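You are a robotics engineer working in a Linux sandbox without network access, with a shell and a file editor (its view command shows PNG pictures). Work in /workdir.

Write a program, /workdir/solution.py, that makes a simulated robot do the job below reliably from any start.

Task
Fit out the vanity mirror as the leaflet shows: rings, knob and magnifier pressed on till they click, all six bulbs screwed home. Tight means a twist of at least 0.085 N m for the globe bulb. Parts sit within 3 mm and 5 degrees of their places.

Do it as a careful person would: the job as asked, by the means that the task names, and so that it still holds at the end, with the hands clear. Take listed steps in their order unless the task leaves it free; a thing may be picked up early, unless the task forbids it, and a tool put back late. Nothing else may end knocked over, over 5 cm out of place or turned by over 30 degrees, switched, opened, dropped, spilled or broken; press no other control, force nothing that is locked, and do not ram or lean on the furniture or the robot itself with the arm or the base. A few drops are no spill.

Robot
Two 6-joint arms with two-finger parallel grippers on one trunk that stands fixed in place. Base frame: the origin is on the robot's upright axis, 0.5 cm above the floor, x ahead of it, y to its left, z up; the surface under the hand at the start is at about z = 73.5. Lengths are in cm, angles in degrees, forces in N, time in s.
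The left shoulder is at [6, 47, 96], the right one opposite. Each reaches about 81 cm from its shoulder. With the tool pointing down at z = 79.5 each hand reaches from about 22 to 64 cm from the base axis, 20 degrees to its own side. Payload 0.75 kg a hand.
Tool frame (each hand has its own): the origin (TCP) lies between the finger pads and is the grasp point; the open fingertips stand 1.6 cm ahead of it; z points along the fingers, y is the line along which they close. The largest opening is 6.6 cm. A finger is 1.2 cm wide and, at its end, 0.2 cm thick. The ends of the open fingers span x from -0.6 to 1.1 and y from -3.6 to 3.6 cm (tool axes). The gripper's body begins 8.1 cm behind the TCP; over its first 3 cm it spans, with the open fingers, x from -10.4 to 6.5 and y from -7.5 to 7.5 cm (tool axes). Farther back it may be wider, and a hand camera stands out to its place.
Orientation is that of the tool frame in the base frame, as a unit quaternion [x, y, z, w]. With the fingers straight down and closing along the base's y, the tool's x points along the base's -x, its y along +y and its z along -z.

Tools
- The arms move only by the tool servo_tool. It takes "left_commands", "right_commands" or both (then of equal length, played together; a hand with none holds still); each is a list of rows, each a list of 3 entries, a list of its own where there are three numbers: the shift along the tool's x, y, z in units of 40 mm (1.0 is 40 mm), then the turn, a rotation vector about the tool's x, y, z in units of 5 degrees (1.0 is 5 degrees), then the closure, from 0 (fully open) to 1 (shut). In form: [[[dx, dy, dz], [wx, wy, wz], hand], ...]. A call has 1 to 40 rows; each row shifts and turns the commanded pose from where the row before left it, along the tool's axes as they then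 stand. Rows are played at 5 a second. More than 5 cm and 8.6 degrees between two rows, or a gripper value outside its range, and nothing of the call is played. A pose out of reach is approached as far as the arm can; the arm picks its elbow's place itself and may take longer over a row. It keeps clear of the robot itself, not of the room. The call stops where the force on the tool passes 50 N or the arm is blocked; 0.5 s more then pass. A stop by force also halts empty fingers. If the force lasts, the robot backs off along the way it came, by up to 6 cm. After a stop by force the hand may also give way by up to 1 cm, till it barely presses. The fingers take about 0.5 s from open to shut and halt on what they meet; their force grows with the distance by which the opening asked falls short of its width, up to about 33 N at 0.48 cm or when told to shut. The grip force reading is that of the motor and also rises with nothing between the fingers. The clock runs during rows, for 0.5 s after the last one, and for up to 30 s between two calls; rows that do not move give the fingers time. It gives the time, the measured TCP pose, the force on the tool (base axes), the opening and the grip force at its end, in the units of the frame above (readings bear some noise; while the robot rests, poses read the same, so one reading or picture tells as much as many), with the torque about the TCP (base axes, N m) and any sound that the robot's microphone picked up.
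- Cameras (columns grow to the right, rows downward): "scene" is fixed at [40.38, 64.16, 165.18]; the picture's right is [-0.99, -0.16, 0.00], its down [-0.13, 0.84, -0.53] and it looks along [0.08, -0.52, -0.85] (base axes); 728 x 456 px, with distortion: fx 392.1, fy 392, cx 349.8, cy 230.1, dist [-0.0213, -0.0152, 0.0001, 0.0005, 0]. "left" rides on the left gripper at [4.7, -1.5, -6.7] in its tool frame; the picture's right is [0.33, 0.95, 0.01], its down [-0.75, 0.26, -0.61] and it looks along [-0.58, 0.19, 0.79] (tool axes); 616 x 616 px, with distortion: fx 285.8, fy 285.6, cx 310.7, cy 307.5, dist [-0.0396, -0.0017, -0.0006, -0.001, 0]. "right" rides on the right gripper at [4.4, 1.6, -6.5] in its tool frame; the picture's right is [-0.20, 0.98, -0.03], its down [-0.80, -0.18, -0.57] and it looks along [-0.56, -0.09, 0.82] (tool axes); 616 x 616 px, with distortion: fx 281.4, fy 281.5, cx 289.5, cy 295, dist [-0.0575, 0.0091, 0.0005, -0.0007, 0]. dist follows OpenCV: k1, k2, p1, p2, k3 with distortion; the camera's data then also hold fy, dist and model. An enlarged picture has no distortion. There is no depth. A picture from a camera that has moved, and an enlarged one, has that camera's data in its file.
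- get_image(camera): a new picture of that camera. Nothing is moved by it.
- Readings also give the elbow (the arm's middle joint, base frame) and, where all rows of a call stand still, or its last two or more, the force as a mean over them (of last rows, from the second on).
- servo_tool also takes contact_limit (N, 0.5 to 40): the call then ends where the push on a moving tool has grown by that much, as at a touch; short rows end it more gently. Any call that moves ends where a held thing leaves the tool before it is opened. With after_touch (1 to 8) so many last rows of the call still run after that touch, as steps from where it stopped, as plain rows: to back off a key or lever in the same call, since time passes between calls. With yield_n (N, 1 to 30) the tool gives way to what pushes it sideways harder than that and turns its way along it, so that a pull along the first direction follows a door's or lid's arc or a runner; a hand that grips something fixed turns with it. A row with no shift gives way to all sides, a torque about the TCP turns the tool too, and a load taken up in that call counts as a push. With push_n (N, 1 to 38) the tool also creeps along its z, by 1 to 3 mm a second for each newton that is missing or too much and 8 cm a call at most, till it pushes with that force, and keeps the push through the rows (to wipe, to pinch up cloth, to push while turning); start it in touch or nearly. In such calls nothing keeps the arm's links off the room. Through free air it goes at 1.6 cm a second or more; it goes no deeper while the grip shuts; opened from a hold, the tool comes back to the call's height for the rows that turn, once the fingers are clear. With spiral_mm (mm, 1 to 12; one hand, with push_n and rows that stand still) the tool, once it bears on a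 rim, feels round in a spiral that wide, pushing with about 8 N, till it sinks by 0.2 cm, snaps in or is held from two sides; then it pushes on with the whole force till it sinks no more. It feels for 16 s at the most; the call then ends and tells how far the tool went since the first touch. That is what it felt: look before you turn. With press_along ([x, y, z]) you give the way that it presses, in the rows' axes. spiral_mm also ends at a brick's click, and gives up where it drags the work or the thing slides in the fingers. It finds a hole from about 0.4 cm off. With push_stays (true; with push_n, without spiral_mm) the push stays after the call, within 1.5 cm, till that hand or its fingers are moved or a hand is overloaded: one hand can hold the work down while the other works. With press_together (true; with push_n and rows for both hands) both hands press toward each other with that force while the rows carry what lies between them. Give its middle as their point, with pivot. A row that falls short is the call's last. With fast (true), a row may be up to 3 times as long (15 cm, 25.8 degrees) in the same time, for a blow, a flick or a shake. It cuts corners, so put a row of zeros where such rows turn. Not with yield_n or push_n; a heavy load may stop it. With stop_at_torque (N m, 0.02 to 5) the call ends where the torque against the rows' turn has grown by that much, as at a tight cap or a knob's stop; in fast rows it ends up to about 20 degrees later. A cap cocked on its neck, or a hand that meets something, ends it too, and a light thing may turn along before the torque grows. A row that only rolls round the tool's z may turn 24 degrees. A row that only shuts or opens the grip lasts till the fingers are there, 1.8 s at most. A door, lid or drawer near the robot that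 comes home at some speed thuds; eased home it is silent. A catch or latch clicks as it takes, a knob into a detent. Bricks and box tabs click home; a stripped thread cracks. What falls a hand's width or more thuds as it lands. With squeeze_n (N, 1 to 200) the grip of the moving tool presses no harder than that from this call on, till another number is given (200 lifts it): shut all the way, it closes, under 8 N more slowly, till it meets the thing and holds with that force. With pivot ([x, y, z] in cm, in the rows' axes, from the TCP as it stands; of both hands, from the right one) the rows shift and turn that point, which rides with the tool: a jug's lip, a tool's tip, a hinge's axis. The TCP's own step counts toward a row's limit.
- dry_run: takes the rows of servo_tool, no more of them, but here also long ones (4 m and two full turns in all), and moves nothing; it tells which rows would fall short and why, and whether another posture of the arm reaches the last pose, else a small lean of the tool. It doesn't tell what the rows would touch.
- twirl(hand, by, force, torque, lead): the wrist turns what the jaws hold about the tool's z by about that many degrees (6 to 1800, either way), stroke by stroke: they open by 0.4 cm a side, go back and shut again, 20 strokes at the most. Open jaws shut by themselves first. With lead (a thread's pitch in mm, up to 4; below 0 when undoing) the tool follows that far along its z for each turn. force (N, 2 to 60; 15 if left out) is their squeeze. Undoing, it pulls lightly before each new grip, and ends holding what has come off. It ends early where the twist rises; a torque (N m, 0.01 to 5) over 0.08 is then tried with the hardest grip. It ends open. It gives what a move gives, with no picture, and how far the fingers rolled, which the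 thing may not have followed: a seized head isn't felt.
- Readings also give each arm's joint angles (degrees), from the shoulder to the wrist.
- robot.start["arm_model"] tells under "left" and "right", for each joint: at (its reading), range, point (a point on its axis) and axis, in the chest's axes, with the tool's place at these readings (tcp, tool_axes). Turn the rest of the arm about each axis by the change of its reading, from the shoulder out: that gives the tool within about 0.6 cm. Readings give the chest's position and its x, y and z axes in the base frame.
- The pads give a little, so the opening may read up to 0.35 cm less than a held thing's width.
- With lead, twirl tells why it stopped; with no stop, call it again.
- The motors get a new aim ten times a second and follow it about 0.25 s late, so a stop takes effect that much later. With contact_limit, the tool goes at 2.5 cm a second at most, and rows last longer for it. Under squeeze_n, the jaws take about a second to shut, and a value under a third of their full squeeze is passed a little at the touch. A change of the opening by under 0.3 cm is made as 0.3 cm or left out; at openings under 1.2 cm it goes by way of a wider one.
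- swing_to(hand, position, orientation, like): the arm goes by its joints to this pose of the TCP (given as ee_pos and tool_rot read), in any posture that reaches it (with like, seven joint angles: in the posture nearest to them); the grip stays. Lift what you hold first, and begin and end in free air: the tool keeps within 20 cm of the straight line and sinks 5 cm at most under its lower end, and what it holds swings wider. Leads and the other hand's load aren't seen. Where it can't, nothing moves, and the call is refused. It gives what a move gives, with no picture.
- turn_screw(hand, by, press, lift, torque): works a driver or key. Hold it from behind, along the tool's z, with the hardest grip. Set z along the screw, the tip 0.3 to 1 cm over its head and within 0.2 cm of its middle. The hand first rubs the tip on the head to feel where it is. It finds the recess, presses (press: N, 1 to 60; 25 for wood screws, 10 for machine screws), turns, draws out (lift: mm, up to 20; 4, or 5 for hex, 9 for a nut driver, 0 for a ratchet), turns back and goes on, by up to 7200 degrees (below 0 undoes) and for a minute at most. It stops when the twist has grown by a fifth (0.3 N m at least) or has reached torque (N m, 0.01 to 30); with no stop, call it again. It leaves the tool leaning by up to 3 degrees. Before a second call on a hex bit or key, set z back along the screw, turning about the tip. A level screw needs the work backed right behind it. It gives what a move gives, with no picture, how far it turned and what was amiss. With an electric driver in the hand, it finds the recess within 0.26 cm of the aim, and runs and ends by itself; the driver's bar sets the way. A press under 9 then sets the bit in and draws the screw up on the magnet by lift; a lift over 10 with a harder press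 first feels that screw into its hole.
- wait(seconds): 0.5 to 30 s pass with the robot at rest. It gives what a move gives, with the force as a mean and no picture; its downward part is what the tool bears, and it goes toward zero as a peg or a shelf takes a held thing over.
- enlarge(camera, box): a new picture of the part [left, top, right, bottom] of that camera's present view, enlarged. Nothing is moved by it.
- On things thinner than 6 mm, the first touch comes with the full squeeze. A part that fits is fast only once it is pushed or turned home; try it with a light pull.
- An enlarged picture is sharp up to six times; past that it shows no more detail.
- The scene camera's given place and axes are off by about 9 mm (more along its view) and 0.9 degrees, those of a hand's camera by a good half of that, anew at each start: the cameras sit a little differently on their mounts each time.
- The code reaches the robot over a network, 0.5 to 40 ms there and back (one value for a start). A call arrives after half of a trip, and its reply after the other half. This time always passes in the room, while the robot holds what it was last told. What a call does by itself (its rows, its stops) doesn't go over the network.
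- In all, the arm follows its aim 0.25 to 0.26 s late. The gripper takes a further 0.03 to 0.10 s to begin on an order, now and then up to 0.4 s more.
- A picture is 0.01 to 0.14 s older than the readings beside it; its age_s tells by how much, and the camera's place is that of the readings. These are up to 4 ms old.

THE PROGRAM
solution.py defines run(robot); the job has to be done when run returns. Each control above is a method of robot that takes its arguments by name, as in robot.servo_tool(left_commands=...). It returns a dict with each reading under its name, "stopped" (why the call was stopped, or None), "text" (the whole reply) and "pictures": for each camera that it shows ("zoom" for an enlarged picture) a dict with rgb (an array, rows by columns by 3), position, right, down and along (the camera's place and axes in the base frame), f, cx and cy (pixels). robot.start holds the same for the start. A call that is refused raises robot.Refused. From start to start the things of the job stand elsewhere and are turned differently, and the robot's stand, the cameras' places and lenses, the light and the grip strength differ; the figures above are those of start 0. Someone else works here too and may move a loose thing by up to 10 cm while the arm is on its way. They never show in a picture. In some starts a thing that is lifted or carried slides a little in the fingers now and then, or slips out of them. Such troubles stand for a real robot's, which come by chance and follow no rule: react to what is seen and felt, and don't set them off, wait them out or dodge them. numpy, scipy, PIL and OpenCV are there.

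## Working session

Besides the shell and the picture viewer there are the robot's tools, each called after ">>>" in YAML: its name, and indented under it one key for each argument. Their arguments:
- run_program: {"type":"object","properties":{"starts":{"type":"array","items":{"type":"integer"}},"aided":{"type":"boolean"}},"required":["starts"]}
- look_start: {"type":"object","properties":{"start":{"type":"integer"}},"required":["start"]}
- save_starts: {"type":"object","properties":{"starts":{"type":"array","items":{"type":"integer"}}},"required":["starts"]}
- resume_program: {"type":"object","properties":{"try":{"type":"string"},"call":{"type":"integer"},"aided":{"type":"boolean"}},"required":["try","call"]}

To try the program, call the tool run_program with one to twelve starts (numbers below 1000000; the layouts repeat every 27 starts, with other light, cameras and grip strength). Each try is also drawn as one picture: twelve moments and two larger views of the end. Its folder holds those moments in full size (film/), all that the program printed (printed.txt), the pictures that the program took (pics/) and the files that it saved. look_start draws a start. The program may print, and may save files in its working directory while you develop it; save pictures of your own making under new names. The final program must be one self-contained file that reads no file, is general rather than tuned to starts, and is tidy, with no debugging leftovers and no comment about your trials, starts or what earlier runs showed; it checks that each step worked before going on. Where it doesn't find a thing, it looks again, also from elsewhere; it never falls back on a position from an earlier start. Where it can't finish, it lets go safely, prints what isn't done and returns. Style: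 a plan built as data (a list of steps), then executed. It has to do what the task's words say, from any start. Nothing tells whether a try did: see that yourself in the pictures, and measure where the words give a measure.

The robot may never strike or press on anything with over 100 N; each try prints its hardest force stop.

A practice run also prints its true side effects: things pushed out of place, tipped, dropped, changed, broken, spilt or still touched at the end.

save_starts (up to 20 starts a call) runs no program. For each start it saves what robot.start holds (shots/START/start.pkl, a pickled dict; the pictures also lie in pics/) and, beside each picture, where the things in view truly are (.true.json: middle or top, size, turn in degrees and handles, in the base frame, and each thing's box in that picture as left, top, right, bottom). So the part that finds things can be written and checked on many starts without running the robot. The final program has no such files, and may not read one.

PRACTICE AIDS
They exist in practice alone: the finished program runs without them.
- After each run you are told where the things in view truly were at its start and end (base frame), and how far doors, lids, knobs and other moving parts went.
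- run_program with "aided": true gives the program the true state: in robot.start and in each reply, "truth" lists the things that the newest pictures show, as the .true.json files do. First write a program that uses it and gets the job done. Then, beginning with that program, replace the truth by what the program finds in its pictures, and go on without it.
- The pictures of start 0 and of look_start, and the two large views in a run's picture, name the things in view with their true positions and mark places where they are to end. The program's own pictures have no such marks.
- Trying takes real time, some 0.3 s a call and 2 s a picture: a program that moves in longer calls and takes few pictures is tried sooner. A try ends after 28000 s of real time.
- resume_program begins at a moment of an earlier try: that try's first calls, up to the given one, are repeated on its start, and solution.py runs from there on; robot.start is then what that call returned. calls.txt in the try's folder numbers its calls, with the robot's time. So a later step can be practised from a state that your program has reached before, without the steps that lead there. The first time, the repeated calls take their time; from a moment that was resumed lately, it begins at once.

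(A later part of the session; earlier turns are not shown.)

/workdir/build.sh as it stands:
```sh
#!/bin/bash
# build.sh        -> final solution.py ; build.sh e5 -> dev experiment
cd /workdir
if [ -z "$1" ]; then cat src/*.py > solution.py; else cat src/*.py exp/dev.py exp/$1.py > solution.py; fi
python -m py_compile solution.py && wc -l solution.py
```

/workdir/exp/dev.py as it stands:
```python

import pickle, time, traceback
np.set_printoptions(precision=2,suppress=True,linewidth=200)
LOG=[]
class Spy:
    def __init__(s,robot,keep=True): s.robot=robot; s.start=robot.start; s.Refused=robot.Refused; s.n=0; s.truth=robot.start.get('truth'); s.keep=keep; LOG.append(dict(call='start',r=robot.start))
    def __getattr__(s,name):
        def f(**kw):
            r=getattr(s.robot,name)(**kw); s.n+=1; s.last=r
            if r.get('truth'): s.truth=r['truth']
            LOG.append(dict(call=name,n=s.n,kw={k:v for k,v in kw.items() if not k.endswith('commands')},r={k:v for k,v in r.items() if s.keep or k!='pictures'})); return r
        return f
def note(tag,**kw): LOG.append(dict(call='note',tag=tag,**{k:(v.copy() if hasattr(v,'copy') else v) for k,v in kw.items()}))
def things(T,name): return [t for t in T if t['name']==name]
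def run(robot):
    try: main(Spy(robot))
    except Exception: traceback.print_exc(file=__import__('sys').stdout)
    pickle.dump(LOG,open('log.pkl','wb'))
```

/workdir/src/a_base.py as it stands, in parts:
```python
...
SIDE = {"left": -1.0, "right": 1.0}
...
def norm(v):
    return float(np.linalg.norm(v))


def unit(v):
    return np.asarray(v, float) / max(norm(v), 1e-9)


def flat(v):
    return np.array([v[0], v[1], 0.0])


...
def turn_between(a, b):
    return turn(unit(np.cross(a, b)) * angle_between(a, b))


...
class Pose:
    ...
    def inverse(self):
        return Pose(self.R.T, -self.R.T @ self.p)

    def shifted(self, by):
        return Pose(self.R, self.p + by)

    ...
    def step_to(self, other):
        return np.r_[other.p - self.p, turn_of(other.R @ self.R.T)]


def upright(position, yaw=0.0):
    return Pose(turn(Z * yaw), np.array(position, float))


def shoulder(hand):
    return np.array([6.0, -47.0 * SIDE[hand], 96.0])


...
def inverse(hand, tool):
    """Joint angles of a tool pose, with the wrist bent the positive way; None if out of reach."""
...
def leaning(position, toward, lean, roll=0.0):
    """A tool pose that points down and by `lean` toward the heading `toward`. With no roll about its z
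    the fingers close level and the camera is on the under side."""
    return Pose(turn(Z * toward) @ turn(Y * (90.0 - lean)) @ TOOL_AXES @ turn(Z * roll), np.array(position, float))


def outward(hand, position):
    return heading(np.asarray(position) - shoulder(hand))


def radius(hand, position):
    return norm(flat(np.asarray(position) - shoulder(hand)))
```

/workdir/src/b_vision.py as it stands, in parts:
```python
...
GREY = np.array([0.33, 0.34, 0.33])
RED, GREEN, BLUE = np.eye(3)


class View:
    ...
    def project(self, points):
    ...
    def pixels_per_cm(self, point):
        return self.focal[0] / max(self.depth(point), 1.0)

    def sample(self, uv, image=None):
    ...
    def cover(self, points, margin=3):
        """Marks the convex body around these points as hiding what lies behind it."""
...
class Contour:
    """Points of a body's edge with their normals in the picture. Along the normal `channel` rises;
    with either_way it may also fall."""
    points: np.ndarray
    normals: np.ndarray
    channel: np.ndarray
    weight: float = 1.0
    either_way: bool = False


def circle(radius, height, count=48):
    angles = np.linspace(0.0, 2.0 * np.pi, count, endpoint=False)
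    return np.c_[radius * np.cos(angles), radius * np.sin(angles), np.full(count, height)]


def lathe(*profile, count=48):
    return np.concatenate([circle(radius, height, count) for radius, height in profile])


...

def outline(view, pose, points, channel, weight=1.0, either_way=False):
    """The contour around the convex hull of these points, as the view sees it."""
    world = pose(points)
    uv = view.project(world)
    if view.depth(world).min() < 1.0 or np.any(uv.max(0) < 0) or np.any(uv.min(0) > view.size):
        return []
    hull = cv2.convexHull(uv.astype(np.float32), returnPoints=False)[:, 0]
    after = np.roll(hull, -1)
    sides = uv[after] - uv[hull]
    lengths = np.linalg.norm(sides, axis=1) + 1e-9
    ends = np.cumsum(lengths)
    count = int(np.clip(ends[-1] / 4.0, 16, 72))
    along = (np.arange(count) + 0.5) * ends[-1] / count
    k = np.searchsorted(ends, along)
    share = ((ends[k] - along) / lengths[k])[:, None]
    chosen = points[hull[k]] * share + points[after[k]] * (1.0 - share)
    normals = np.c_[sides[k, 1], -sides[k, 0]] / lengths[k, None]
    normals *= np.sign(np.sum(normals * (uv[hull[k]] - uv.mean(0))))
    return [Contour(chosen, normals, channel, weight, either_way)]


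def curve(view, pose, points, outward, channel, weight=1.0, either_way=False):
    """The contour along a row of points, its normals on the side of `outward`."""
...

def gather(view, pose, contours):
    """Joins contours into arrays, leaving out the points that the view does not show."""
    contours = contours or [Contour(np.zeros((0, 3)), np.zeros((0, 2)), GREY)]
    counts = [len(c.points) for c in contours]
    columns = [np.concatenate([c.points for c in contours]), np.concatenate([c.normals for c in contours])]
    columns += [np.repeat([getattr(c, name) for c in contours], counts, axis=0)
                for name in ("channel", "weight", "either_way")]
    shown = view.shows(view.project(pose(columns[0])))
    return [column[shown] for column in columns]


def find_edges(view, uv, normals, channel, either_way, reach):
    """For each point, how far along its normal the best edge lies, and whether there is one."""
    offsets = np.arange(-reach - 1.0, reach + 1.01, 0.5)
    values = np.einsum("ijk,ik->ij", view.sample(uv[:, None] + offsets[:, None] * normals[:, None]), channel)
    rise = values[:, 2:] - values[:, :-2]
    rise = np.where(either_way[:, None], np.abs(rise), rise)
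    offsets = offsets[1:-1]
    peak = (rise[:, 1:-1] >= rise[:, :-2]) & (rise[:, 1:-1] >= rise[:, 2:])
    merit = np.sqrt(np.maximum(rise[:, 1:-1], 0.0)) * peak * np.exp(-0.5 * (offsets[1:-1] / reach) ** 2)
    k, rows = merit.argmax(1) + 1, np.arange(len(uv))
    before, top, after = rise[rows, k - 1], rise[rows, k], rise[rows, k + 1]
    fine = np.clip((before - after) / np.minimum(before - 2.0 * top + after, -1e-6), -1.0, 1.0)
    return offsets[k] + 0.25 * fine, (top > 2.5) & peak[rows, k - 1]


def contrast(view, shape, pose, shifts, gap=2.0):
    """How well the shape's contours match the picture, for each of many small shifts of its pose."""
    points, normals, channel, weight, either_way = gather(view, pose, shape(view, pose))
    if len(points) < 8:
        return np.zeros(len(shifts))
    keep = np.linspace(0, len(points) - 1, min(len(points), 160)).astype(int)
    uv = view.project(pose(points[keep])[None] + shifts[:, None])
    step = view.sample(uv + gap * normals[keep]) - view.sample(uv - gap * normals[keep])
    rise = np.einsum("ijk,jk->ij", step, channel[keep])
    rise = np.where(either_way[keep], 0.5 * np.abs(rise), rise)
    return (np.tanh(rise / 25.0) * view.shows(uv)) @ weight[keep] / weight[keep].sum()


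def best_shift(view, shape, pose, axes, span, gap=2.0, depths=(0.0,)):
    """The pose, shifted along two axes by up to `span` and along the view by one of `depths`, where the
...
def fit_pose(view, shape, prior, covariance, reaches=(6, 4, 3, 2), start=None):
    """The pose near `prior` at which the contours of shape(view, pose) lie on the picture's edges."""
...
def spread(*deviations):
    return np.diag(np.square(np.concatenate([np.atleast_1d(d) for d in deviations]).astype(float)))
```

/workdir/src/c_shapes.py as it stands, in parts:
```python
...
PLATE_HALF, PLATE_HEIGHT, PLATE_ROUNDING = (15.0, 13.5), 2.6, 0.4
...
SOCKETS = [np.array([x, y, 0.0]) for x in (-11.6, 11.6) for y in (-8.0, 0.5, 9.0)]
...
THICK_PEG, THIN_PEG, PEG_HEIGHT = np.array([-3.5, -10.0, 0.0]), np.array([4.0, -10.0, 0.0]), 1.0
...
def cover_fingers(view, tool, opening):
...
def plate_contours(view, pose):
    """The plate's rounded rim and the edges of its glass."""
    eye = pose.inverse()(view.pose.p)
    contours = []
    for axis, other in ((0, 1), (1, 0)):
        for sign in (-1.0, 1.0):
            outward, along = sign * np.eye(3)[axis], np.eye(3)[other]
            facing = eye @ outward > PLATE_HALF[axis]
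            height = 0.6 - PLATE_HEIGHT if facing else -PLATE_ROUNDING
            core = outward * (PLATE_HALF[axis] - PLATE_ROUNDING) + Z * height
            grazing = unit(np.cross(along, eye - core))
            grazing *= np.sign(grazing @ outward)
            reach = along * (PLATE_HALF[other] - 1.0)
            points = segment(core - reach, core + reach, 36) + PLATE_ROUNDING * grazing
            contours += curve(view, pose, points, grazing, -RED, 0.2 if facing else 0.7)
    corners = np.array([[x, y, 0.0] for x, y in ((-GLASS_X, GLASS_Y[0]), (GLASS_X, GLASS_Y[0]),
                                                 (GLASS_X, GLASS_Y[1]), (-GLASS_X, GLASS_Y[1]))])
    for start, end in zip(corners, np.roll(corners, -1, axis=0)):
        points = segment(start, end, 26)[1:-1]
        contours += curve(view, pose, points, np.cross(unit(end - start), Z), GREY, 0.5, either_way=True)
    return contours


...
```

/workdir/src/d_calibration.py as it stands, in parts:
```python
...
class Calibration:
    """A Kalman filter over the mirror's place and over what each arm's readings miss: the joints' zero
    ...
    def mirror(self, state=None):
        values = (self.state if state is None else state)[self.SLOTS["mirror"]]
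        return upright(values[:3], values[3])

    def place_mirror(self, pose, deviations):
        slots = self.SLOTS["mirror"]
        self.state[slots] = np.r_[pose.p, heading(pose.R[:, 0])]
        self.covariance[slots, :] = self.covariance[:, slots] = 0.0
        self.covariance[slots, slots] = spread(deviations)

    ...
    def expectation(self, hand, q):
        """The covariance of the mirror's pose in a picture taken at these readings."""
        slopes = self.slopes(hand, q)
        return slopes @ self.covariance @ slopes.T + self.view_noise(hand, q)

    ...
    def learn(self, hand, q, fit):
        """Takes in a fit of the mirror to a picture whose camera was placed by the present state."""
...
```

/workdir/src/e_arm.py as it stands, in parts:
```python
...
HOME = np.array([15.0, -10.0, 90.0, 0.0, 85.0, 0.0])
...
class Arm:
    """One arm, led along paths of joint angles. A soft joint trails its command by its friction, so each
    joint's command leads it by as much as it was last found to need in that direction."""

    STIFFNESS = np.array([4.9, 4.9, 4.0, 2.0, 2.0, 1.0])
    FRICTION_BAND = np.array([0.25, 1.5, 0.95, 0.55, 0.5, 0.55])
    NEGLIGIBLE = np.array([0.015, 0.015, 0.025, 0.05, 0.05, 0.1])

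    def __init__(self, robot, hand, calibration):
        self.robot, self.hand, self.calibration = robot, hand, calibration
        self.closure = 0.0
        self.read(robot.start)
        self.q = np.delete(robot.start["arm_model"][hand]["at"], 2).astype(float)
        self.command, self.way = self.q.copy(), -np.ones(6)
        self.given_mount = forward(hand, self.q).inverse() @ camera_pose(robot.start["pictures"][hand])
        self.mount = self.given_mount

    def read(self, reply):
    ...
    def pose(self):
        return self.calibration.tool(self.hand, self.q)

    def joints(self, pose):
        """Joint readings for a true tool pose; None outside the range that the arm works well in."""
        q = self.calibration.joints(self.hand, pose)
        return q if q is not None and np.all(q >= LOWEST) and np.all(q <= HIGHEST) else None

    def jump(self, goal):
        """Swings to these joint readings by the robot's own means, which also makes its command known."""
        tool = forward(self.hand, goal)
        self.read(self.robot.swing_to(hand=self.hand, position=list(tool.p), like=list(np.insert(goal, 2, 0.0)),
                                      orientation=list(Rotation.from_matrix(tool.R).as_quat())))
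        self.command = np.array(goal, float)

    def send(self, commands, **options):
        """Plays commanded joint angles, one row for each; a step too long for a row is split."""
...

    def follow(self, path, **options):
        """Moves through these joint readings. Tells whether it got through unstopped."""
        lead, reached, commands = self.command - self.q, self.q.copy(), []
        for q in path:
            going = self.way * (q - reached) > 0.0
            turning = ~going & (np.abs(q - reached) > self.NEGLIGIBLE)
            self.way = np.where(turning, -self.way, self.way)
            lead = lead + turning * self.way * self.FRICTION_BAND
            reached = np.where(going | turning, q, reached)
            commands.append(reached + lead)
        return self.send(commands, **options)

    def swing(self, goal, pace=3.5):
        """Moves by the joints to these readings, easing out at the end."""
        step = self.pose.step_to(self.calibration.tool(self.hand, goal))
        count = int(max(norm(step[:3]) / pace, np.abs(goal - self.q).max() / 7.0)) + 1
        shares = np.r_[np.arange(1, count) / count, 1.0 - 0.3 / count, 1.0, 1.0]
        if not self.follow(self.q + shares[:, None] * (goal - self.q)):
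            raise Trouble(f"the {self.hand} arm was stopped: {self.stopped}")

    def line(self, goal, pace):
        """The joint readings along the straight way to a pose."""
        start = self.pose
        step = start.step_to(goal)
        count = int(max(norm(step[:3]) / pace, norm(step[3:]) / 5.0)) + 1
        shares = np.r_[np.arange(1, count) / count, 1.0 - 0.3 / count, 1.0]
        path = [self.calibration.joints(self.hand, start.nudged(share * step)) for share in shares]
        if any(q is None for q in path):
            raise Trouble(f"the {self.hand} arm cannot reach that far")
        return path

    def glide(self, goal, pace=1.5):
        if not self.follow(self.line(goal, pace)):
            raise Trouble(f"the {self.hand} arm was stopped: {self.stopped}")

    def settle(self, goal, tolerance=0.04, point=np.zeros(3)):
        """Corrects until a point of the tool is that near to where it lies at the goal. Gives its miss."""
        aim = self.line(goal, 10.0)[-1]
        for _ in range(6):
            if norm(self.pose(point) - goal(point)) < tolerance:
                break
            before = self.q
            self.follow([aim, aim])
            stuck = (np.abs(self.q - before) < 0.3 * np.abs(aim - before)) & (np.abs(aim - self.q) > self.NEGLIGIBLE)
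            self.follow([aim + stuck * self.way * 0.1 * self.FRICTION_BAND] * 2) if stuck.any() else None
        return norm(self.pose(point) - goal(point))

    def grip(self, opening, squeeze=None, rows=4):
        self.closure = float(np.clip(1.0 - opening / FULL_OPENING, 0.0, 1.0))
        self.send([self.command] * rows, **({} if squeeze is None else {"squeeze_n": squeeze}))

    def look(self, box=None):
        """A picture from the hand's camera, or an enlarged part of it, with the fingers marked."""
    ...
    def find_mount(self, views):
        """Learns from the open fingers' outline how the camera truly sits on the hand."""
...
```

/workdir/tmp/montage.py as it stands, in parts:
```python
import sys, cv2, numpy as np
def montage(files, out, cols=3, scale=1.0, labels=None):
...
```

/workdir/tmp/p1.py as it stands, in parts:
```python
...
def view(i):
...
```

>>> run_program:
  starts: [25]
  aided: true

```text
start 25: the program ran to its end; ended at 197 s after 67 calls; force stops 0; side effects: none; picture: runs/011_start25/film.png
truly, at the start (base frame, cm): vanity mirror middle [40.4, -5.3, 75.5], turned -96.0 degrees; trim ring middle [28.5, -30.4, 74.1], turned -8.0 degrees; trim ring middle [44.3, -31.1, 74.1], turned -152.0 degrees; trim ring middle [67.8, -24.5, 74.1], turned 77.0 degrees; trim ring middle [52.9, -34.0, 74.1], turned 2.0 degrees; trim ring middle [48.5, -38.6, 74.1], turned 32.0 degrees; trim ring middle [56.1, -25.2, 74.1], turned -147.0 degrees; globe bulb middle [30.5, 21.8, 75.1], turned -148.0 degrees; globe bulb middle [46.2, 28.3, 77.2], turned -1.0 degrees; globe bulb middle [73.0, 31.3, 75.1], turned -53.0 degrees; globe bulb middle [62.6, 13.6, 75.0], turned -45.0 degrees; globe bulb middle [42.7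, 39.7, 75.1], turned 76.0 degrees; globe bulb middle [51.2, 14.4, 75.1], turned -117.0 degrees; dimmer knob middle [34.2, -48.3, 74.3], turned -93.0 degrees; magnifying mirror middle [55.7, -41.7, 74.2], turned 21.0 degrees; bulb rack middle [46.6, 24.8, 74.5], turned -83.0 degrees
truly, at the end (base frame, cm): vanity mirror middle [40.4, -5.3, 75.5], turned -96.0 degrees; trim ring middle [28.5, -30.4, 74.1], turned -8.0 degrees; trim ring middle [44.3, -31.1, 74.1], turned -152.0 degrees; trim ring middle [67.8, -24.5, 74.1], turned 77.0 degrees; trim ring middle [52.9, -34.0, 74.1], turned 2.0 degrees; trim ring middle [48.5, -38.6, 74.1], turned 32.0 degrees; trim ring middle [56.1, -25.2, 74.1], turned -147.0 degrees; globe bulb middle [30.5, 21.8, 75.1], turned -148.0 degrees; globe bulb middle [46.2, 28.3, 77.2], turned -1.0 degrees; globe bulb middle [73.0, 31.3, 75.1], turned -53.0 degrees; globe bulb middle [62.6, 13.6, 75.0], turned -45.0 degrees; globe bulb middle [42.7, 39.7, 75.1], turned 76.0 degrees; globe bulb middle [51.2, 14.4, 75.1], turned -117.0 degrees; dimmer knob middle [34.2, -48.3, 74.3], turned -93.0 degrees; magnifying mirror middle [55.7, -41.7, 74.2], turned 21.0 degrees; leaflet middle [79.5, 1.0, 86.7], turned -90.0 degrees
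[45.   26.71 91.44 -0.   61.85 -0.  ] [ 0.   -2.1  -1.78  0.    3.89  0.  ]
step [ 0.19  0.2  -0.04  0.1   0.23  0.17 -0.19  0.06 -0.14] [0.08 0.1  0.26 0.1  0.32 0.14 0.06 0.03 0.09]
r4 [ 0.13  0.1   0.06  0.18  0.19  0.08 -0.2   0.02 -0.1 ] [0.06 0.08 0.08 0.06 0.14 0.13 0.02 0.04 0.07]
lin5 [ 0.1   0.09  0.    0.25  0.3   0.08 -0.2   0.03 -0.07] [0.05 0.07 0.15 0.09 0.19 0.19 0.02 0.03 0.06]
lin12 [-0.06 -0.08 -0.08  0.2   0.54 -0.16 -0.1  -0.08  0.1 ] [0.06 0.13 0.11 0.08 0.19 0.14 0.03 0.03 0.12]
[43.81 52.19 51.95  0.   40.86  0.  ] [ 0.   -1.57 -1.86 -0.    3.43  0.  ]
step [-0.03  0.03  0.03  0.24  0.76 -0.08 -0.18 -0.15 -0.21] [0.07 0.19 0.23 0.24 0.15 0.31 0.05 0.05 0.13]
r4 [-0.04  0.15 -0.38  0.33  1.05 -0.13 -0.14 -0.1  -0.12] [0.08 0.11 0.19 0.19 0.13 0.26 0.05 0.05 0.09]
lin5 [-0.02  0.01  0.06  0.21  0.81 -0.   -0.2  -0.16 -0.22] [0.03 0.12 0.17 0.14 0.17 0.26 0.03 0.04 0.16]
lin12 [-0.06  0.3  -0.3   0.22  1.05 -0.19 -0.15 -0.17 -0.35] [0.06 0.2  0.29 0.14 0.21 0.17 0.08 0.06 0.18]
```

```bash
cd /workdir
python - <<'E'
s=open('src/b_vision.py').read()
s=s.replace('''    """Points of a body's edge with their normals in the picture. Along the normal `channel` rises;
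    with either_way it may also fall."""
    points: np.ndarray
    normals: np.ndarray
    channel: np.ndarray
    weight: float = 1.0
    either_way: bool = False
''','''    """Points of a body's edge with their normals in the picture. Along the normal the mix of colours
    `channel` rises; with ANY_CHANGE the colour only has to differ."""
    points: np.ndarray
    normals: np.ndarray
    channel: np.ndarray
    weight: float = 1.0

    def only(self, chosen):
        return Contour(self.points[chosen], self.normals[chosen], self.channel, self.weight)
''')
s=s.replace("RED, GREEN, BLUE = np.eye(3)\n","RED, GREEN, BLUE = np.eye(3)\nANY_CHANGE = np.zeros(3)\n")
s=s.replace(", weight=1.0, either_way=False)",", weight=1.0)").replace(", weight, either_way)]",", weight)]")
s=s.replace('''    columns += [np.repeat([getattr(c, name) for c in contours], counts, axis=0)
                for name in ("channel", "weight", "either_way")]
''','''    columns += [np.repeat([getattr(c, name) for c in contours], counts, axis=0) for name in ("channel", "weight")]
''')
s=s.replace('''def find_edges(view, uv, normals, channel, either_way, reach):''','''def rise_of(steps, channel):
    """How much each step of colour counts as the edge that its channel asks for."""
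    return np.where(channel.any(-1), np.sum(steps * channel, -1), 0.58 * np.linalg.norm(steps, axis=-1))


def find_edges(view, uv, normals, channel, reach):''')
s=s.replace('''    values = np.einsum("ijk,ik->ij", view.sample(uv[:, None] + offsets[:, None] * normals[:, None]), channel)
    rise = values[:, 2:] - values[:, :-2]
    rise = np.where(either_way[:, None], np.abs(rise), rise)
''','''    colours = view.sample(uv[:, None] + offsets[:, None] * normals[:, None])
    rise = rise_of(colours[:, 2:] - colours[:, :-2], channel[:, None])
''')
s=s.replace("points, normals, channel, weight, either_way = gather","points, normals, channel, weight = gather")
s=s.replace('''    rise = np.einsum("ijk,jk->ij", step, channel[keep])
    rise = np.where(either_way[keep], 0.5 * np.abs(rise), rise)
''','''    rise = rise_of(step, channel[keep]) * np.where(channel[keep].any(-1), 1.0, 0.5)
''')
s=s.replace("find_edges(view, uv, normals, channel, either_way, reach)","find_edges(view, uv, normals, channel, reach)")
s=s.replace('''def gather(view''','''def rim(view, pose, radius, height, channel, weight=1.0, facing=-1.0):
    """The contour of a circle about the body's axis; only where it is turned to the eye by over `facing`."""
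    points = circle(radius, height, 40)
    points = np.r_[points[-1:], points, points[:1]]
    eye = unit(flat(pose.inverse()(view.pose.p)))
    return [c.only(c.points @ eye >= facing * radius) for c in curve(view, pose, points, points * [1, 1, 0], channel, weight)]


def gather(view''')
open('src/b_vision.py','w').write(s)
s=open('src/c_shapes.py').read()
s=s.replace("GREY, 0.5, either_way=True)","ANY_CHANGE, 0.5)")
s+='''

def ring_contours(view, pose):
    return (outline(view, pose, lathe((1.9, 1.0), (1.6, 1.3)), ANY_CHANGE) + rim(view, pose, 1.03, 1.3, ANY_CHANGE)
            + rim(view, pose, 1.6, 1.3, ANY_CHANGE, 0.5, facing=0.0))


def knob_contours(view, pose):
    return (outline(view, pose, lathe((1.3, 0.0), (1.3, 1.65), (1.15, 1.8)), GREEN)
            + rim(view, pose, 1.15, 1.8, ANY_CHANGE, 0.2, facing=0.3))


def magnifier_contours(view, pose):
    return (outline(view, pose, lathe((2.7, 0.0), (2.7, 1.38), (2.58, 1.5)), GREEN)
            + rim(view, pose, 2.46, 1.5, ANY_CHANGE, 0.5))


# A bulb's frame lies in the middle of its globe, with the thread along negative z.
GLOBE_RADIUS, BULB_TIP = 1.99, np.array([0.0, 0.0, -4.5])
NECK, THREAD = ((1.12, -1.65), (0.85, -2.6)), ((0.67, -2.6), (0.67, -4.1), (0.3, -4.5))


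def globe_contours(view, pose, channel=ANY_CHANGE):
    eye = pose.inverse()(view.pose.p)
    share = min(GLOBE_RADIUS / norm(eye), 0.9)
    points = GLOBE_RADIUS * circle(math.sqrt(1.0 - share ** 2), share, 48) @ turn_between(Z, eye).T
    points = np.r_[points[-1:], points, points[:1]]
    return [c.only(c.points[:, 2] > -1.45) for c in curve(view, pose, points, points, channel)]


def base_contours(view, pose):
    """The outlines of a bulb's neck and thread, where the globe doesn't hide them."""
    eye = pose.inverse()(view.pose.p)

    def beside_globe(points):
        rays = points - eye
        return np.linalg.norm(np.cross(rays, eye), axis=1) > (GLOBE_RADIUS + 0.1) * np.linalg.norm(rays, axis=1)

    contours = [c.only(beside_globe(c.points) & (c.points[:, 2] < -1.7))
                for c in outline(view, pose, lathe(*NECK), ANY_CHANGE)]
    return contours + [c.only(beside_globe(c.points) & (c.points[:, 2] < -3.0))
                       for c in outline(view, pose, lathe(*THREAD), ANY_CHANGE, 0.3)]


def bulb_contours(view, pose):
    return globe_contours(view, pose) + base_contours(view, pose)


@dataclass(frozen=True)
class Kind:
    name: str
    radius: float
    height: float
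    contours: object


RING = Kind("ring", 1.9, 1.3, ring_contours)
KNOB = Kind("knob", 1.3, 1.8, knob_contours)
MAGNIFIER = Kind("magnifier", 2.7, 1.5, magnifier_contours)
BULB = Kind("bulb", GLOBE_RADIUS, 4.0, bulb_contours)
'''
open('src/c_shapes.py','w').write(s)

s=open('src/e_arm.py').read()
s=s.replace('''    FRICTION_BAND = np.array([0.25, 1.5, 0.95, 0.55, 0.5, 0.55])
''','''    USUAL_LEADS = np.array([[0.15, -0.2, 0.0, 0.2, 0.2, 0.1], [-0.15, -2.2, -0.65, -0.2, -0.35, -0.1]])
''')
s=s.replace("self.command, self.way = self.q.copy(), -np.ones(6)","self.command, self.way, self.leads = self.q.copy(), -np.ones(6), self.USUAL_LEADS.copy()")
a=s.index('    def follow(self'); b=s.index('    def swing(self')
s=s[:a]+'''    def lead(self):
        return np.where(self.way > 0.0, self.leads[0], self.leads[1])

    def follow(self, path, free=True, **options):
        """Moves through these joint readings and tells whether it got through unstopped. In free air it
        learns the leads."""
        start, reached, command, commands = self.q, self.q, self.command, []
        for q in path:
            moving = (np.abs(q - reached) > self.NEGLIGIBLE) | (self.way * (q - reached) > 0.0) & (reached != start)
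            self.way = np.where(moving, np.sign(q - reached), self.way)
            reached = np.where(moving, q, reached)
            command = np.where(moving, reached + self.lead(), command)
            commands.append(command)
        if not self.send(commands, **options):
            return False
        if free:
            slid = self.way * (self.q - start) > 0.3
            self.leads += slid * (self.command - self.q - self.lead()) * np.where(self.way == [[1.0], [-1.0]], 0.6, 0.2)
        return True

'''+s[b:]
a=s.index('    def settle(self'); b=s.index('    def grip(self')
s=s[:a]+s[b:]
s=s.replace('''        shares = np.r_[np.arange(1, count) / count, 1.0 - 0.3 / count, 1.0]
        path''','''        shares = np.r_[np.arange(1, count) / count, 1.0 - 0.5 / count, 1.0 - 0.2 / count, 1.0, 1.0]
        path''')
open('src/e_arm.py','w').write(s)
E
cat > exp/help.py <<'E'
PAD=np.array([0.35,0,1.1])
def see(a,C,wide=False,view=None,hide=None):
    v=view or a.look(); M=C.mirror(); E=C.expectation(a.hand,a.q); wide=wide or np.sqrt(E[0,0]+E[1,1])>.3
    if hide is not None: v.cover(hide)
    st=best_shift(v,bare_mirror,M,[X,Y],2.5,3) if wide else M
    f=fit_pose(v,bare_mirror,M,E*9,(14,10,8,6,4,3,2,2) if wide else (5,3,2,2),st); g=a.pose
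    e=g.step_to(M@f.pose.inverse()@g)
    if f.support>.5: C.learn(a.hand,a.q,f); v.pose=a.pose@a.mount
    return v,f.support,e
def setup(robot,hands=('left','right')):
    C=Calibration(); A={h:Arm(robot,h,C) for h in SIDE}
    m=things(robot.start['truth'],'vanity mirror')[0]; C.place_mirror(upright(np.add(m['centre'],[0,0,.5]),m['yaw']),[.02,.02,.02,.5])
    for a in A.values(): a.jump(HOME)
    for h in hands:
        a=A[h]; c=C.mirror().p; V=[];Q=[]
        for back,z,lean,roll in((10,17,10,0),(14,12,0,50),(14,12,0,-50),(8,10,30,0)):
            p=c+Z*z-back*unit(flat(c-shoulder(h))); a.swing(a.joints(leaning(p,outward(h,p),lean,roll))); V.append(a.look()); Q.append(a.q)
        import copy
        print('mount',a.find_mount([copy.copy(v) for v in V]))
        for v,q in zip(V,Q):
            q0=a.q; a.q=q; v.pose=a.pose@a.mount; v.covered[:]=0; cover_fingers(v,a.pose,6.6); print(see(a,C,view=v)[1:]); a.q=q0
        a.swing(HOME)
    return C,A
def zoom(a,p,rad,v):
    u=v.project(p); s=max(52,rad*v.pixels_per_cm(p)); return a.look([int(x) for x in np.clip([u[0]-s,u[1]-s,u[0]+s,u[1]+s],0,616)])
def shot(v,kind,pose,name):
    im=np.clip(v.image[...,::-1],0,255).astype(np.uint8).copy(); im[...,0][v.covered>0]+=40
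    for u in v.project(pose(gather(v,pose,kind.contours(v,pose))[0])): cv2.circle(im,(int(u[0]+.5),int(u[1]+.5)),1,(0,0,255),-1)
    cv2.imwrite(name+'.jpg',im)
def find(a,kind,P,span=1.0,name=None):
    v=a.look(); st=best_shift(v,kind.contours,P,[X,Y],span,2)
    f=fit_pose(v,kind.contours,P,spread([2,2,.1],[.1]*3),(4,3,2,2),st)
    if name: shot(v,kind,f.pose,name)
    return f
def holding(R,point): return Pose(R,np.asarray(point)-R@PAD)
def travel(a,P,h=8):
    up=a.pose.shifted(Z*max(0,P.p[2]+h-a.pose.p[2])); a.glide(up,3); a.swing(a.joints(P.shifted(Z*h)))
def report(a,tag,P=None,point=PAD):
    snd=[l for l in a.text.split('\n') if 'sound' in l.lower() or 'click' in l.lower() or 'hear' in l.lower()]
    print(tag,'err',None if P is None else a.pose(point)-P(point),'F',a.force,'T',a.torque,'w',a.opening,a.stopped or '',snd or '')
E
cat > exp/e7.py <<'E'
def main(robot):
    T=robot.start['truth']; C,A=setup(robot,('right',)); a=A['right']; tz=C.mirror().p[2]-PLATE_HEIGHT
    rings=sorted(things(T,'trim ring'),key=lambda t:radius('right',t['centre']))
    jobs=[(KNOB,things(T,'dimmer knob')[0],THIN_PEG,1.0),(MAGNIFIER,things(T,'magnifying mirror')[0],THICK_PEG,1.0),(RING,rings[0],SOCKETS[3],1.6),(RING,rings[1],SOCKETS[4],1.6)]
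    for n,(kind,t,seat,top) in enumerate(jobs):
        P=upright([*t['centre'][:2],tz]); R=leaning(P.p,outward('right',P.p),0).R
        travel(a,holding(R,P.p+Z*.8),7); f=find(a,kind,P,1.,f'find{n}'); 
        if f.support<.6:
            t=min(things(robot.truth,t['name']),key=lambda u:norm(np.subtract(u['centre'],t['centre']))); P=upright([*t['centre'][:2],tz]); travel(a,holding(R,P.p+Z*.8),7); f=find(a,kind,P,1.,f'find{n}')
        print(kind.name,f.support,f.pose.p-P.p); P=f.pose
        G=holding(R,P.p+Z*.8); a.glide(G.shifted(Z*3)); f=find(a,kind,P,.3); print(f.support,f.pose.p-P.p); P=f.pose; G=holding(R,P.p+Z*.8)
        a.glide(G,1); report(a,'at',G); a.grip(0,200); report(a,'shut',G); held=a.pose.inverse()@P; held.p[1]=0
        a.glide(G.shifted(Z*7),2)
        v=a.look(); H=a.pose@held; f=fit_pose(v,kind.contours,H,spread([.15]*3,[1.5]*3),(8,5,3,2,2)); print('in hand',f.support,H.step_to(f.pose),np.sqrt(np.diag(f.covariance))); shot(v,kind,f.pose,f'hand{n}'); held=a.pose.inverse()@f.pose
        S=C.mirror()(seat); R=leaning(S,outward('right',S),0).R; R=turn_between(R@held.R[:,2],Z)@R
        def at(h): return Pose(R,C.mirror()(seat)+Z*h-R@held.p)
        travel(a,at(top),5); a.glide(at(top+2)); v,s,e=see(a,C,hide=(a.pose@held)(lathe((kind.radius,0),(kind.radius,kind.height)))); print('mirror',s,e)
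        for k in range(2):
            a.glide(at(top+.25),1); report(a,'practice',at(top+.25),held.p); a.glide(at(top+2.2))
        a.follow(a.line(at(top-.4),1),free=False); report(a,'in',at(0),held.p)
        for h in np.r_[np.arange(top-.7,0,-.3),np.arange(0,-1.6,-.2)]:
            a.follow([a.joints(at(h))]*3,free=False) if False else a.send([a.joints(at(h))+a.lead()]*3); report(a,f'h{h:.1f}',at(0),held.p)
            if a.force[2]>33 or 'click' in a.text or a.stopped: break
        if n==0: print(a.text)
        a.send([a.q+a.lead()]*2); a.grip(6.6); a.glide(a.pose.shifted(Z*6),2); a.look()
    a.swing(HOME); a.look()
E
sed -i 's#exp/dev.py exp/\$1.py#exp/dev.py exp/help.py exp/$1.py#' build.sh; ./build.sh e7
```

```text
820 solution.py
```

>>> run_program:
  starts: [25]
  aided: true

```text
start 25: the program ran to its end; ended at 189 s after 144 calls; force stops 0; side effects: none; picture: runs/012_start25/film.png
truly, at the start (base frame, cm): vanity mirror middle [40.4, -5.3, 75.5], turned -96.0 degrees; trim ring middle [28.5, -30.4, 74.1], turned -8.0 degrees; trim ring middle [44.3, -31.1, 74.1], turned -152.0 degrees; trim ring middle [67.8, -24.5, 74.1], turned 77.0 degrees; trim ring middle [52.9, -34.0, 74.1], turned 2.0 degrees; trim ring middle [48.5, -38.6, 74.1], turned 32.0 degrees; trim ring middle [56.1, -25.2, 74.1], turned -147.0 degrees; globe bulb middle [30.5, 21.8, 75.1], turned -148.0 degrees; globe bulb middle [46.2, 28.3, 77.2], turned -1.0 degrees; globe bulb middle [73.0, 31.3, 75.1], turned -53.0 degrees; globe bulb middle [62.6, 13.6, 75.0], turned -45.0 degrees; globe bulb middle [42.7, 39.7, 75.1], turned 76.0 degrees; globe bulb middle [51.2, 14.4, 75.1], turned -117.0 degrees; dimmer knob middle [34.2, -48.3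, 74.3], turned -93.0 degrees; magnifying mirror middle [55.7, -41.7, 74.2], turned 21.0 degrees; bulb rack middle [46.6, 24.8, 74.5], turned -83.0 degrees
truly, at the end (base frame, cm): vanity mirror middle [40.4, -5.3, 75.5], turned -96.0 degrees; trim ring middle [31.3, -16.1, 76.7], turned 12.0 degrees; trim ring middle [39.7, -16.9, 76.7], turned -136.0 degrees; trim ring middle [67.8, -24.5, 74.1], turned 77.0 degrees; trim ring middle [52.9, -34.0, 74.1], turned 2.0 degrees; trim ring middle [48.5, -38.6, 74.1], turned 32.0 degrees; trim ring middle [56.1, -25.2, 74.1], turned -147.0 degrees; globe bulb middle [30.5, 21.8, 75.1], turned -148.0 degrees; globe bulb middle [46.2, 28.3, 77.2], turned -1.0 degrees; globe bulb middle [73.0, 31.3, 75.1], turned -53.0 degrees; globe bulb middle [62.6, 13.6, 75.0], turned -45.0 degrees; globe bulb middle [42.7, 39.7, 75.1], turned 76.0 degrees; globe bulb middle [51.2, 14.4, 75.1], turned -117.0 degrees; dimmer knob middle [43.6, -48.5, 74.3], turned -98.0 degrees; magnifying mirror middle [30.8, -0.9, 76.9], turned 76.0 degrees; bulb rack middle [46.6, 24.8, 74.5], turned -83.0 degrees
0.64] F [0.76 1.2  2.25] T [-0.16  0.14 -0.01] w 3.63  
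h0.3 err [ 0.04 -0.05  0.27] F [0.36 0.73 2.15] T [-0.13  0.13  0.  ] w 3.63  
h0.0 err [0.06 0.02 0.11] F [-0.15  0.91  5.33] T [-0.17  0.16  0.04] w 3.63  
h0.0 err [0.06 0.02 0.11] F [-0.52  1.09  5.79] T [-0.13  0.11  0.05] w 3.63  
h-0.2 err [0.06 0.03 0.11] F [-2.14 -0.52  8.76] T [-0.19  0.17  0.  ] w 3.63  
h-0.4 err [0.07 0.05 0.09] F [-2.4  -2.14 13.53] T [-0.23  0.22 -0.03] w 3.63  
h-0.6 err [ 0.04 -0.   -0.01] F [-3.99 -4.   16.01] T [-0.34  0.23 -0.09] w 3.62  ['heard: snap']
h-0.8 err [ 0.1   0.04 -0.09] F [-4.74 -5.06 18.58] T [-0.32  0.15 -0.15] w 3.6  
h-1.0 err [ 0.15  0.11 -0.19] F [-3.94 -4.98 19.38] T [-0.31  0.23 -0.08] w 3.54  
h-1.2 err [ 0.15  0.11 -0.19] F [-5.35 -6.61 21.99] T [-0.32  0.21 -0.12] w 3.54  
h-1.4 err [ 0.16  0.12 -0.25] F [-6.19 -8.03 24.66] T [-0.31  0.24 -0.12] w 3.54  
ring 0.9956521739130435 [-0.06 -0.01  0.04]
0.967741935483871 [ 0.01 -0.01  0.01]
at err [0.16 0.04 0.  ] F [-5.4 -1.1  2.3] T [-0.08  0.23  0.01] w 6.59  
shut err [ 0.4   0.06 -0.01] F [-2.05 -0.77  3.39] T [-0.19  0.18 -0.02] w 3.55  
in hand 0.9371980676328503 [ 0.   -0.01 -0.02  0.04  0.18 -0.21] [0.02 0.01 0.02 0.47 0.46 1.33]
mirror 0.8108448928121059 [-0.01 -0.01 -0.03  0.07  0.06  0.09]
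practice err [ 0.06 -0.03  0.01] F [0.4 1.5 1.8] T [-0.12  0.15 -0.02] w 3.54  
practice err [ 0.14 -0.07  0.01] F [0.4 1.6 2.7] T [-0.11  0.14  0.04] w 3.54  
in err [-0.02 -0.07  1.11] F [-1.4  0.8  2. ] T [-0.1   0.13 -0.01] w 3.54  
h0.9 err [ 0.03 -0.06  0.85] F [1.16 1.42 2.33] T [-0.13  0.18 -0.04] w 3.54  
h0.6 err [ 0.04 -0.04  0.58] F [0.84 1.38 2.16] T [-0.12  0.15 -0.02] w 3.54  
h0.3 err [ 0.02 -0.01  0.32] F [0.36 1.28 2.12] T [-0.11  0.13 -0.06] w 3.54  
h0.0 err [0.03 0.01 0.13] F [-0.42  1.15  3.81] T [-0.15  0.19  0.  ] w 3.54  
h0.0 err [0.03 0.01 0.13] F [-0.57  1.3   4.41] T [-0.18  0.16  0.01] w 3.54  
h-0.2 err [0.05 0.03 0.12] F [-2.92  0.16  7.97] T [-0.21  0.2   0.01] w 3.54  
h-0.4 err [0.08 0.06 0.09] F [-4.52 -1.67 11.53] T [-0.21  0.24  0.01] w 3.54  
h-0.6 err [0.11 0.08 0.08] F [-4.03 -1.44 13.26] T [-0.24  0.34 -0.01] w 3.54  
h-0.8 err [ 0.07  0.03 -0.03] F [-5.97 -4.35 16.47] T [-0.11  0.31  0.03] w 3.54  ['heard: snap']
h-1.0 err [ 0.09  0.04 -0.06] F [-7.47 -4.97 19.34] T [-0.2   0.39 -0.02] w 3.52  
h-1.2 err [ 0.12  0.09 -0.15] F [-7.93 -5.52 20.33] T [-0.22  0.32 -0.02] w 3.52  
h-1.4 err [ 0.17  0.14 -0.28] F [-6.65 -4.47 20.79] T [-0.25  0.36 -0.01] w 3.52
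```

```bash
cd /workdir && head -64 runs/012_start25/printed.txt | cut -c1-260; ls runs/012_start25; python - <<'E'
import sys; sys.path.insert(0,'tmp')
from montage import montage
import glob
montage([f'runs/012_start25/{k}{n}.jpg' for k in('find','hand') for n in range(3)],'tmp/m0.png',3,.9)
E
```

```text
mount 1.0
(0.9637062339880444, array([-0.09,  0.14,  0.14,  1.7 ,  1.29, -1.47]))
(0.9877526025719534, array([-0.01, -0.01, -0.01, -0.19,  0.27,  0.03]))
(0.9211563731931669, array([-0.1 ,  0.01, -0.  ,  0.07,  0.17,  0.02]))
(0.8812035951543572, array([-0.01,  0.02,  0.04,  0.06,  0.09,  0.03]))
knob 0.8085937499999999 [-0.11  0.16 -0.04]
0.015105740181268878 [0.14 0.28 0.  ]
at err [ 0.15 -0.05 -0.01] F [-3.3  0.5  2.9] T [-0.04  0.21  0.03] w 6.59  
shut err [ 0.27  0.09 -0.  ] F [-3.25 -0.07  2.54] T [-0.02  0.12  0.03] w 0.0  
in hand 0.0 [0. 0. 0. 0. 0. 0.] [0.15 0.15 0.15 1.5  1.5  1.5 ]
mirror 0.9924184988627748 [-0.02  0.02 -0.01  0.09  0.01  0.05]
practice err [-0.01  0.01 -0.03] F [0.6 0.8 2.5] T [-0.19  0.13  0.  ] w 0.0  
practice err [ 0.09 -0.03  0.13] F [0.5 1.9 2.3] T [-0.15  0.1  -0.02] w 0.0  
in err [0.08 0.07 0.67] F [1.4 2.4 2.1] T [-0.18  0.08 -0.01] w 0.0  
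h0.3 err [0.08 0.07 0.65] F [-0.24 -0.46  8.63] T [-0.25  0.15 -0.03] w 0.0  
h0.0 err [0.09 0.07 0.65] F [-1.8  -3.15 14.69] T [-0.37  0.19 -0.02] w 0.0  
h0.0 err [0.09 0.07 0.66] F [-1.94 -2.97 15.72] T [-0.41  0.2   0.02] w 0.0  
h-0.2 err [0.1  0.07 0.65] F [-2.67 -3.05 21.89] T [-0.48  0.25 -0.04] w 0.0  
h-0.4 err [0.1  0.08 0.65] F [-3.82 -6.34 23.9 ] T [-0.5   0.33  0.01] w 0.0  
h-0.6 err [0.11 0.08 0.65] F [-5.04 -8.16 24.86] T [-0.52  0.38 -0.02] w 0.0  
h-0.8 err [0.11 0.07 0.65] F [-5.98 -9.89 28.65] T [-0.6   0.34 -0.04] w 0.0  
h-1.0 err [0.13 0.09 0.65] F [ -6.85 -11.85  32.81] T [-0.66  0.42 -0.01] w 0.0  
h-1.2 err [0.14 0.07 0.65] F [ -8.43 -13.71  36.05] T [-0.76  0.48 -0.02] w 0.0  
t: 54.2
left_ee_pos: [40.63, 37.73, 111.46]
left_tool_rot: [0.129, 0.985, -0.014, 0.115]
left_wrist_force: [6.3, -2.0, 3.0]
left_mean force: [6.13, -1.87, 3.15]
left_torque: [0.05, -0.02, 0.01]
left_grip_width: 6.59
left_grip_force: 0.2
left_joint angles: [15.0, -8.2, 0.0, 89.9, -0.1, 85.1, 0.1]
left_elbow: [7.49, 46.59, 126.51]
right_ee_pos: [30.58, -7.81, 78.43]
right_tool_rot: [-0.498, 0.867, -0.012, 0.007]
right_wrist_force: [-8.4, -12.8, 36.3]
right_mean force: [-8.43, -13.71, 36.05]
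right_torque: [-0.76, 0.48, -0.02]
right_grip_width: 0.0
right_grip_force: 25.2
right_joint angles: [58.6, 36.2, 0.0, 91.5, -2.1, 52.4, 0.0]
right_elbow: [17.71, -27.78, 116.7]
right joints allow a turn about the tool's z of: [170.0, -170.0]
chest position: [-0.04, -0.03, 96.01]
chest axes: [[1.0, 0.0, 0.0006], [0.0, 1.0, 0.0003], [-0.0006, -0.0003, 1.0]]
magnifier 0.9408602150537635 [-0.05  0.05  0.05]
0.8978494623655914 [-0.01  0.    0.02]
at err [0.06 0.05 0.08] F [1.8 0.5 2. ] T [-0.04  0.18  0.  ] w 6.59  
shut err [0.07 0.05 0.07] F [2.19 0.81 4.47] T [-0.04  0.34 -0.02] w 5.14  
in hand 0.9448275862068966 [ 0.02 -0.01 -0.02 -0.17  0.02  0.06] [0.01 0.01 0.02 0.45 0.42 1.21]
mirror 0.9905749293119699 [ 0.04 -0.01  0.01  0.04  0.   -0.02]
practice err [ 0.03 -0.02  0.03] F [0.8 1.6 1.3] T [-0.16  0.11  0.02] w 5.14  
practice err [-0.05 -0.14 -0.08] F [0.2 0.2 2. ] T [-0.18  0.08  0.  ] w 5.14  
in err [0.05 0.05 0.73] F [-2.  -1.7 11.7] T [-0.26  0.19  0.01] w 5.14  
h0.3 err [0.02 0.04 0.25] F [0.16 0.97 2.02] T [-0.19  0.09  0.  ] w 5.14  
h0.0 err [0.02 0.04 0.12] F [-0.48  0.09  4.27] T [-0.21  0.04  0.02] w 5.14  
h0.0 err [0.02 0.04 0.12] F [-0.28 -0.12  4.73] T [-0.15  0.1   0.03] w 5.14  
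h-0.2 err [0.02 0.04 0.12] F [-1.41 -1.2   6.62] T [-0.2   0.14  0.  ] w 5.14  
h-0.4 err [0.03 0.04 0.11] F [-1.82 -2.9   9.12] T [-0.28  0.1  -0.02] w 5.14  
h-0.6 err [0.04 0.05 0.11] F [-2.75 -4.27 12.25] T [-0.32  0.16 -0.03] w 5.14  
h-0.8 err [0.04 0.05 0.1 ] F [-3.12 -6.19 14.77] T [-0.33  0.21 -0.03] w 5.14  
h-1.0 err [0.04 0.05 0.1 ] F [-4.37 -7.68 17.5 ] T [-0.42  0.24  0.  ] w 5.14  
h-1.2 err [0.04 0.05 0.1 ] F [-5.48 -9.52 20.1 ] T [-0.44  0.22 -0.03] w 5.14  
h-1.4 err [0.05 0.05 0.09] F [ -6.5  -11.37  22.85] T [-0.49  0.25 -0.05] w 5.14  
calls.txt
film
film.png
find0.jpg
find1.jpg
find2.jpg
find3.jpg
hand0.jpg
hand1.jpg
hand2.jpg
hand3.jpg
log.pkl
pics
printed.txt
solution.py
```

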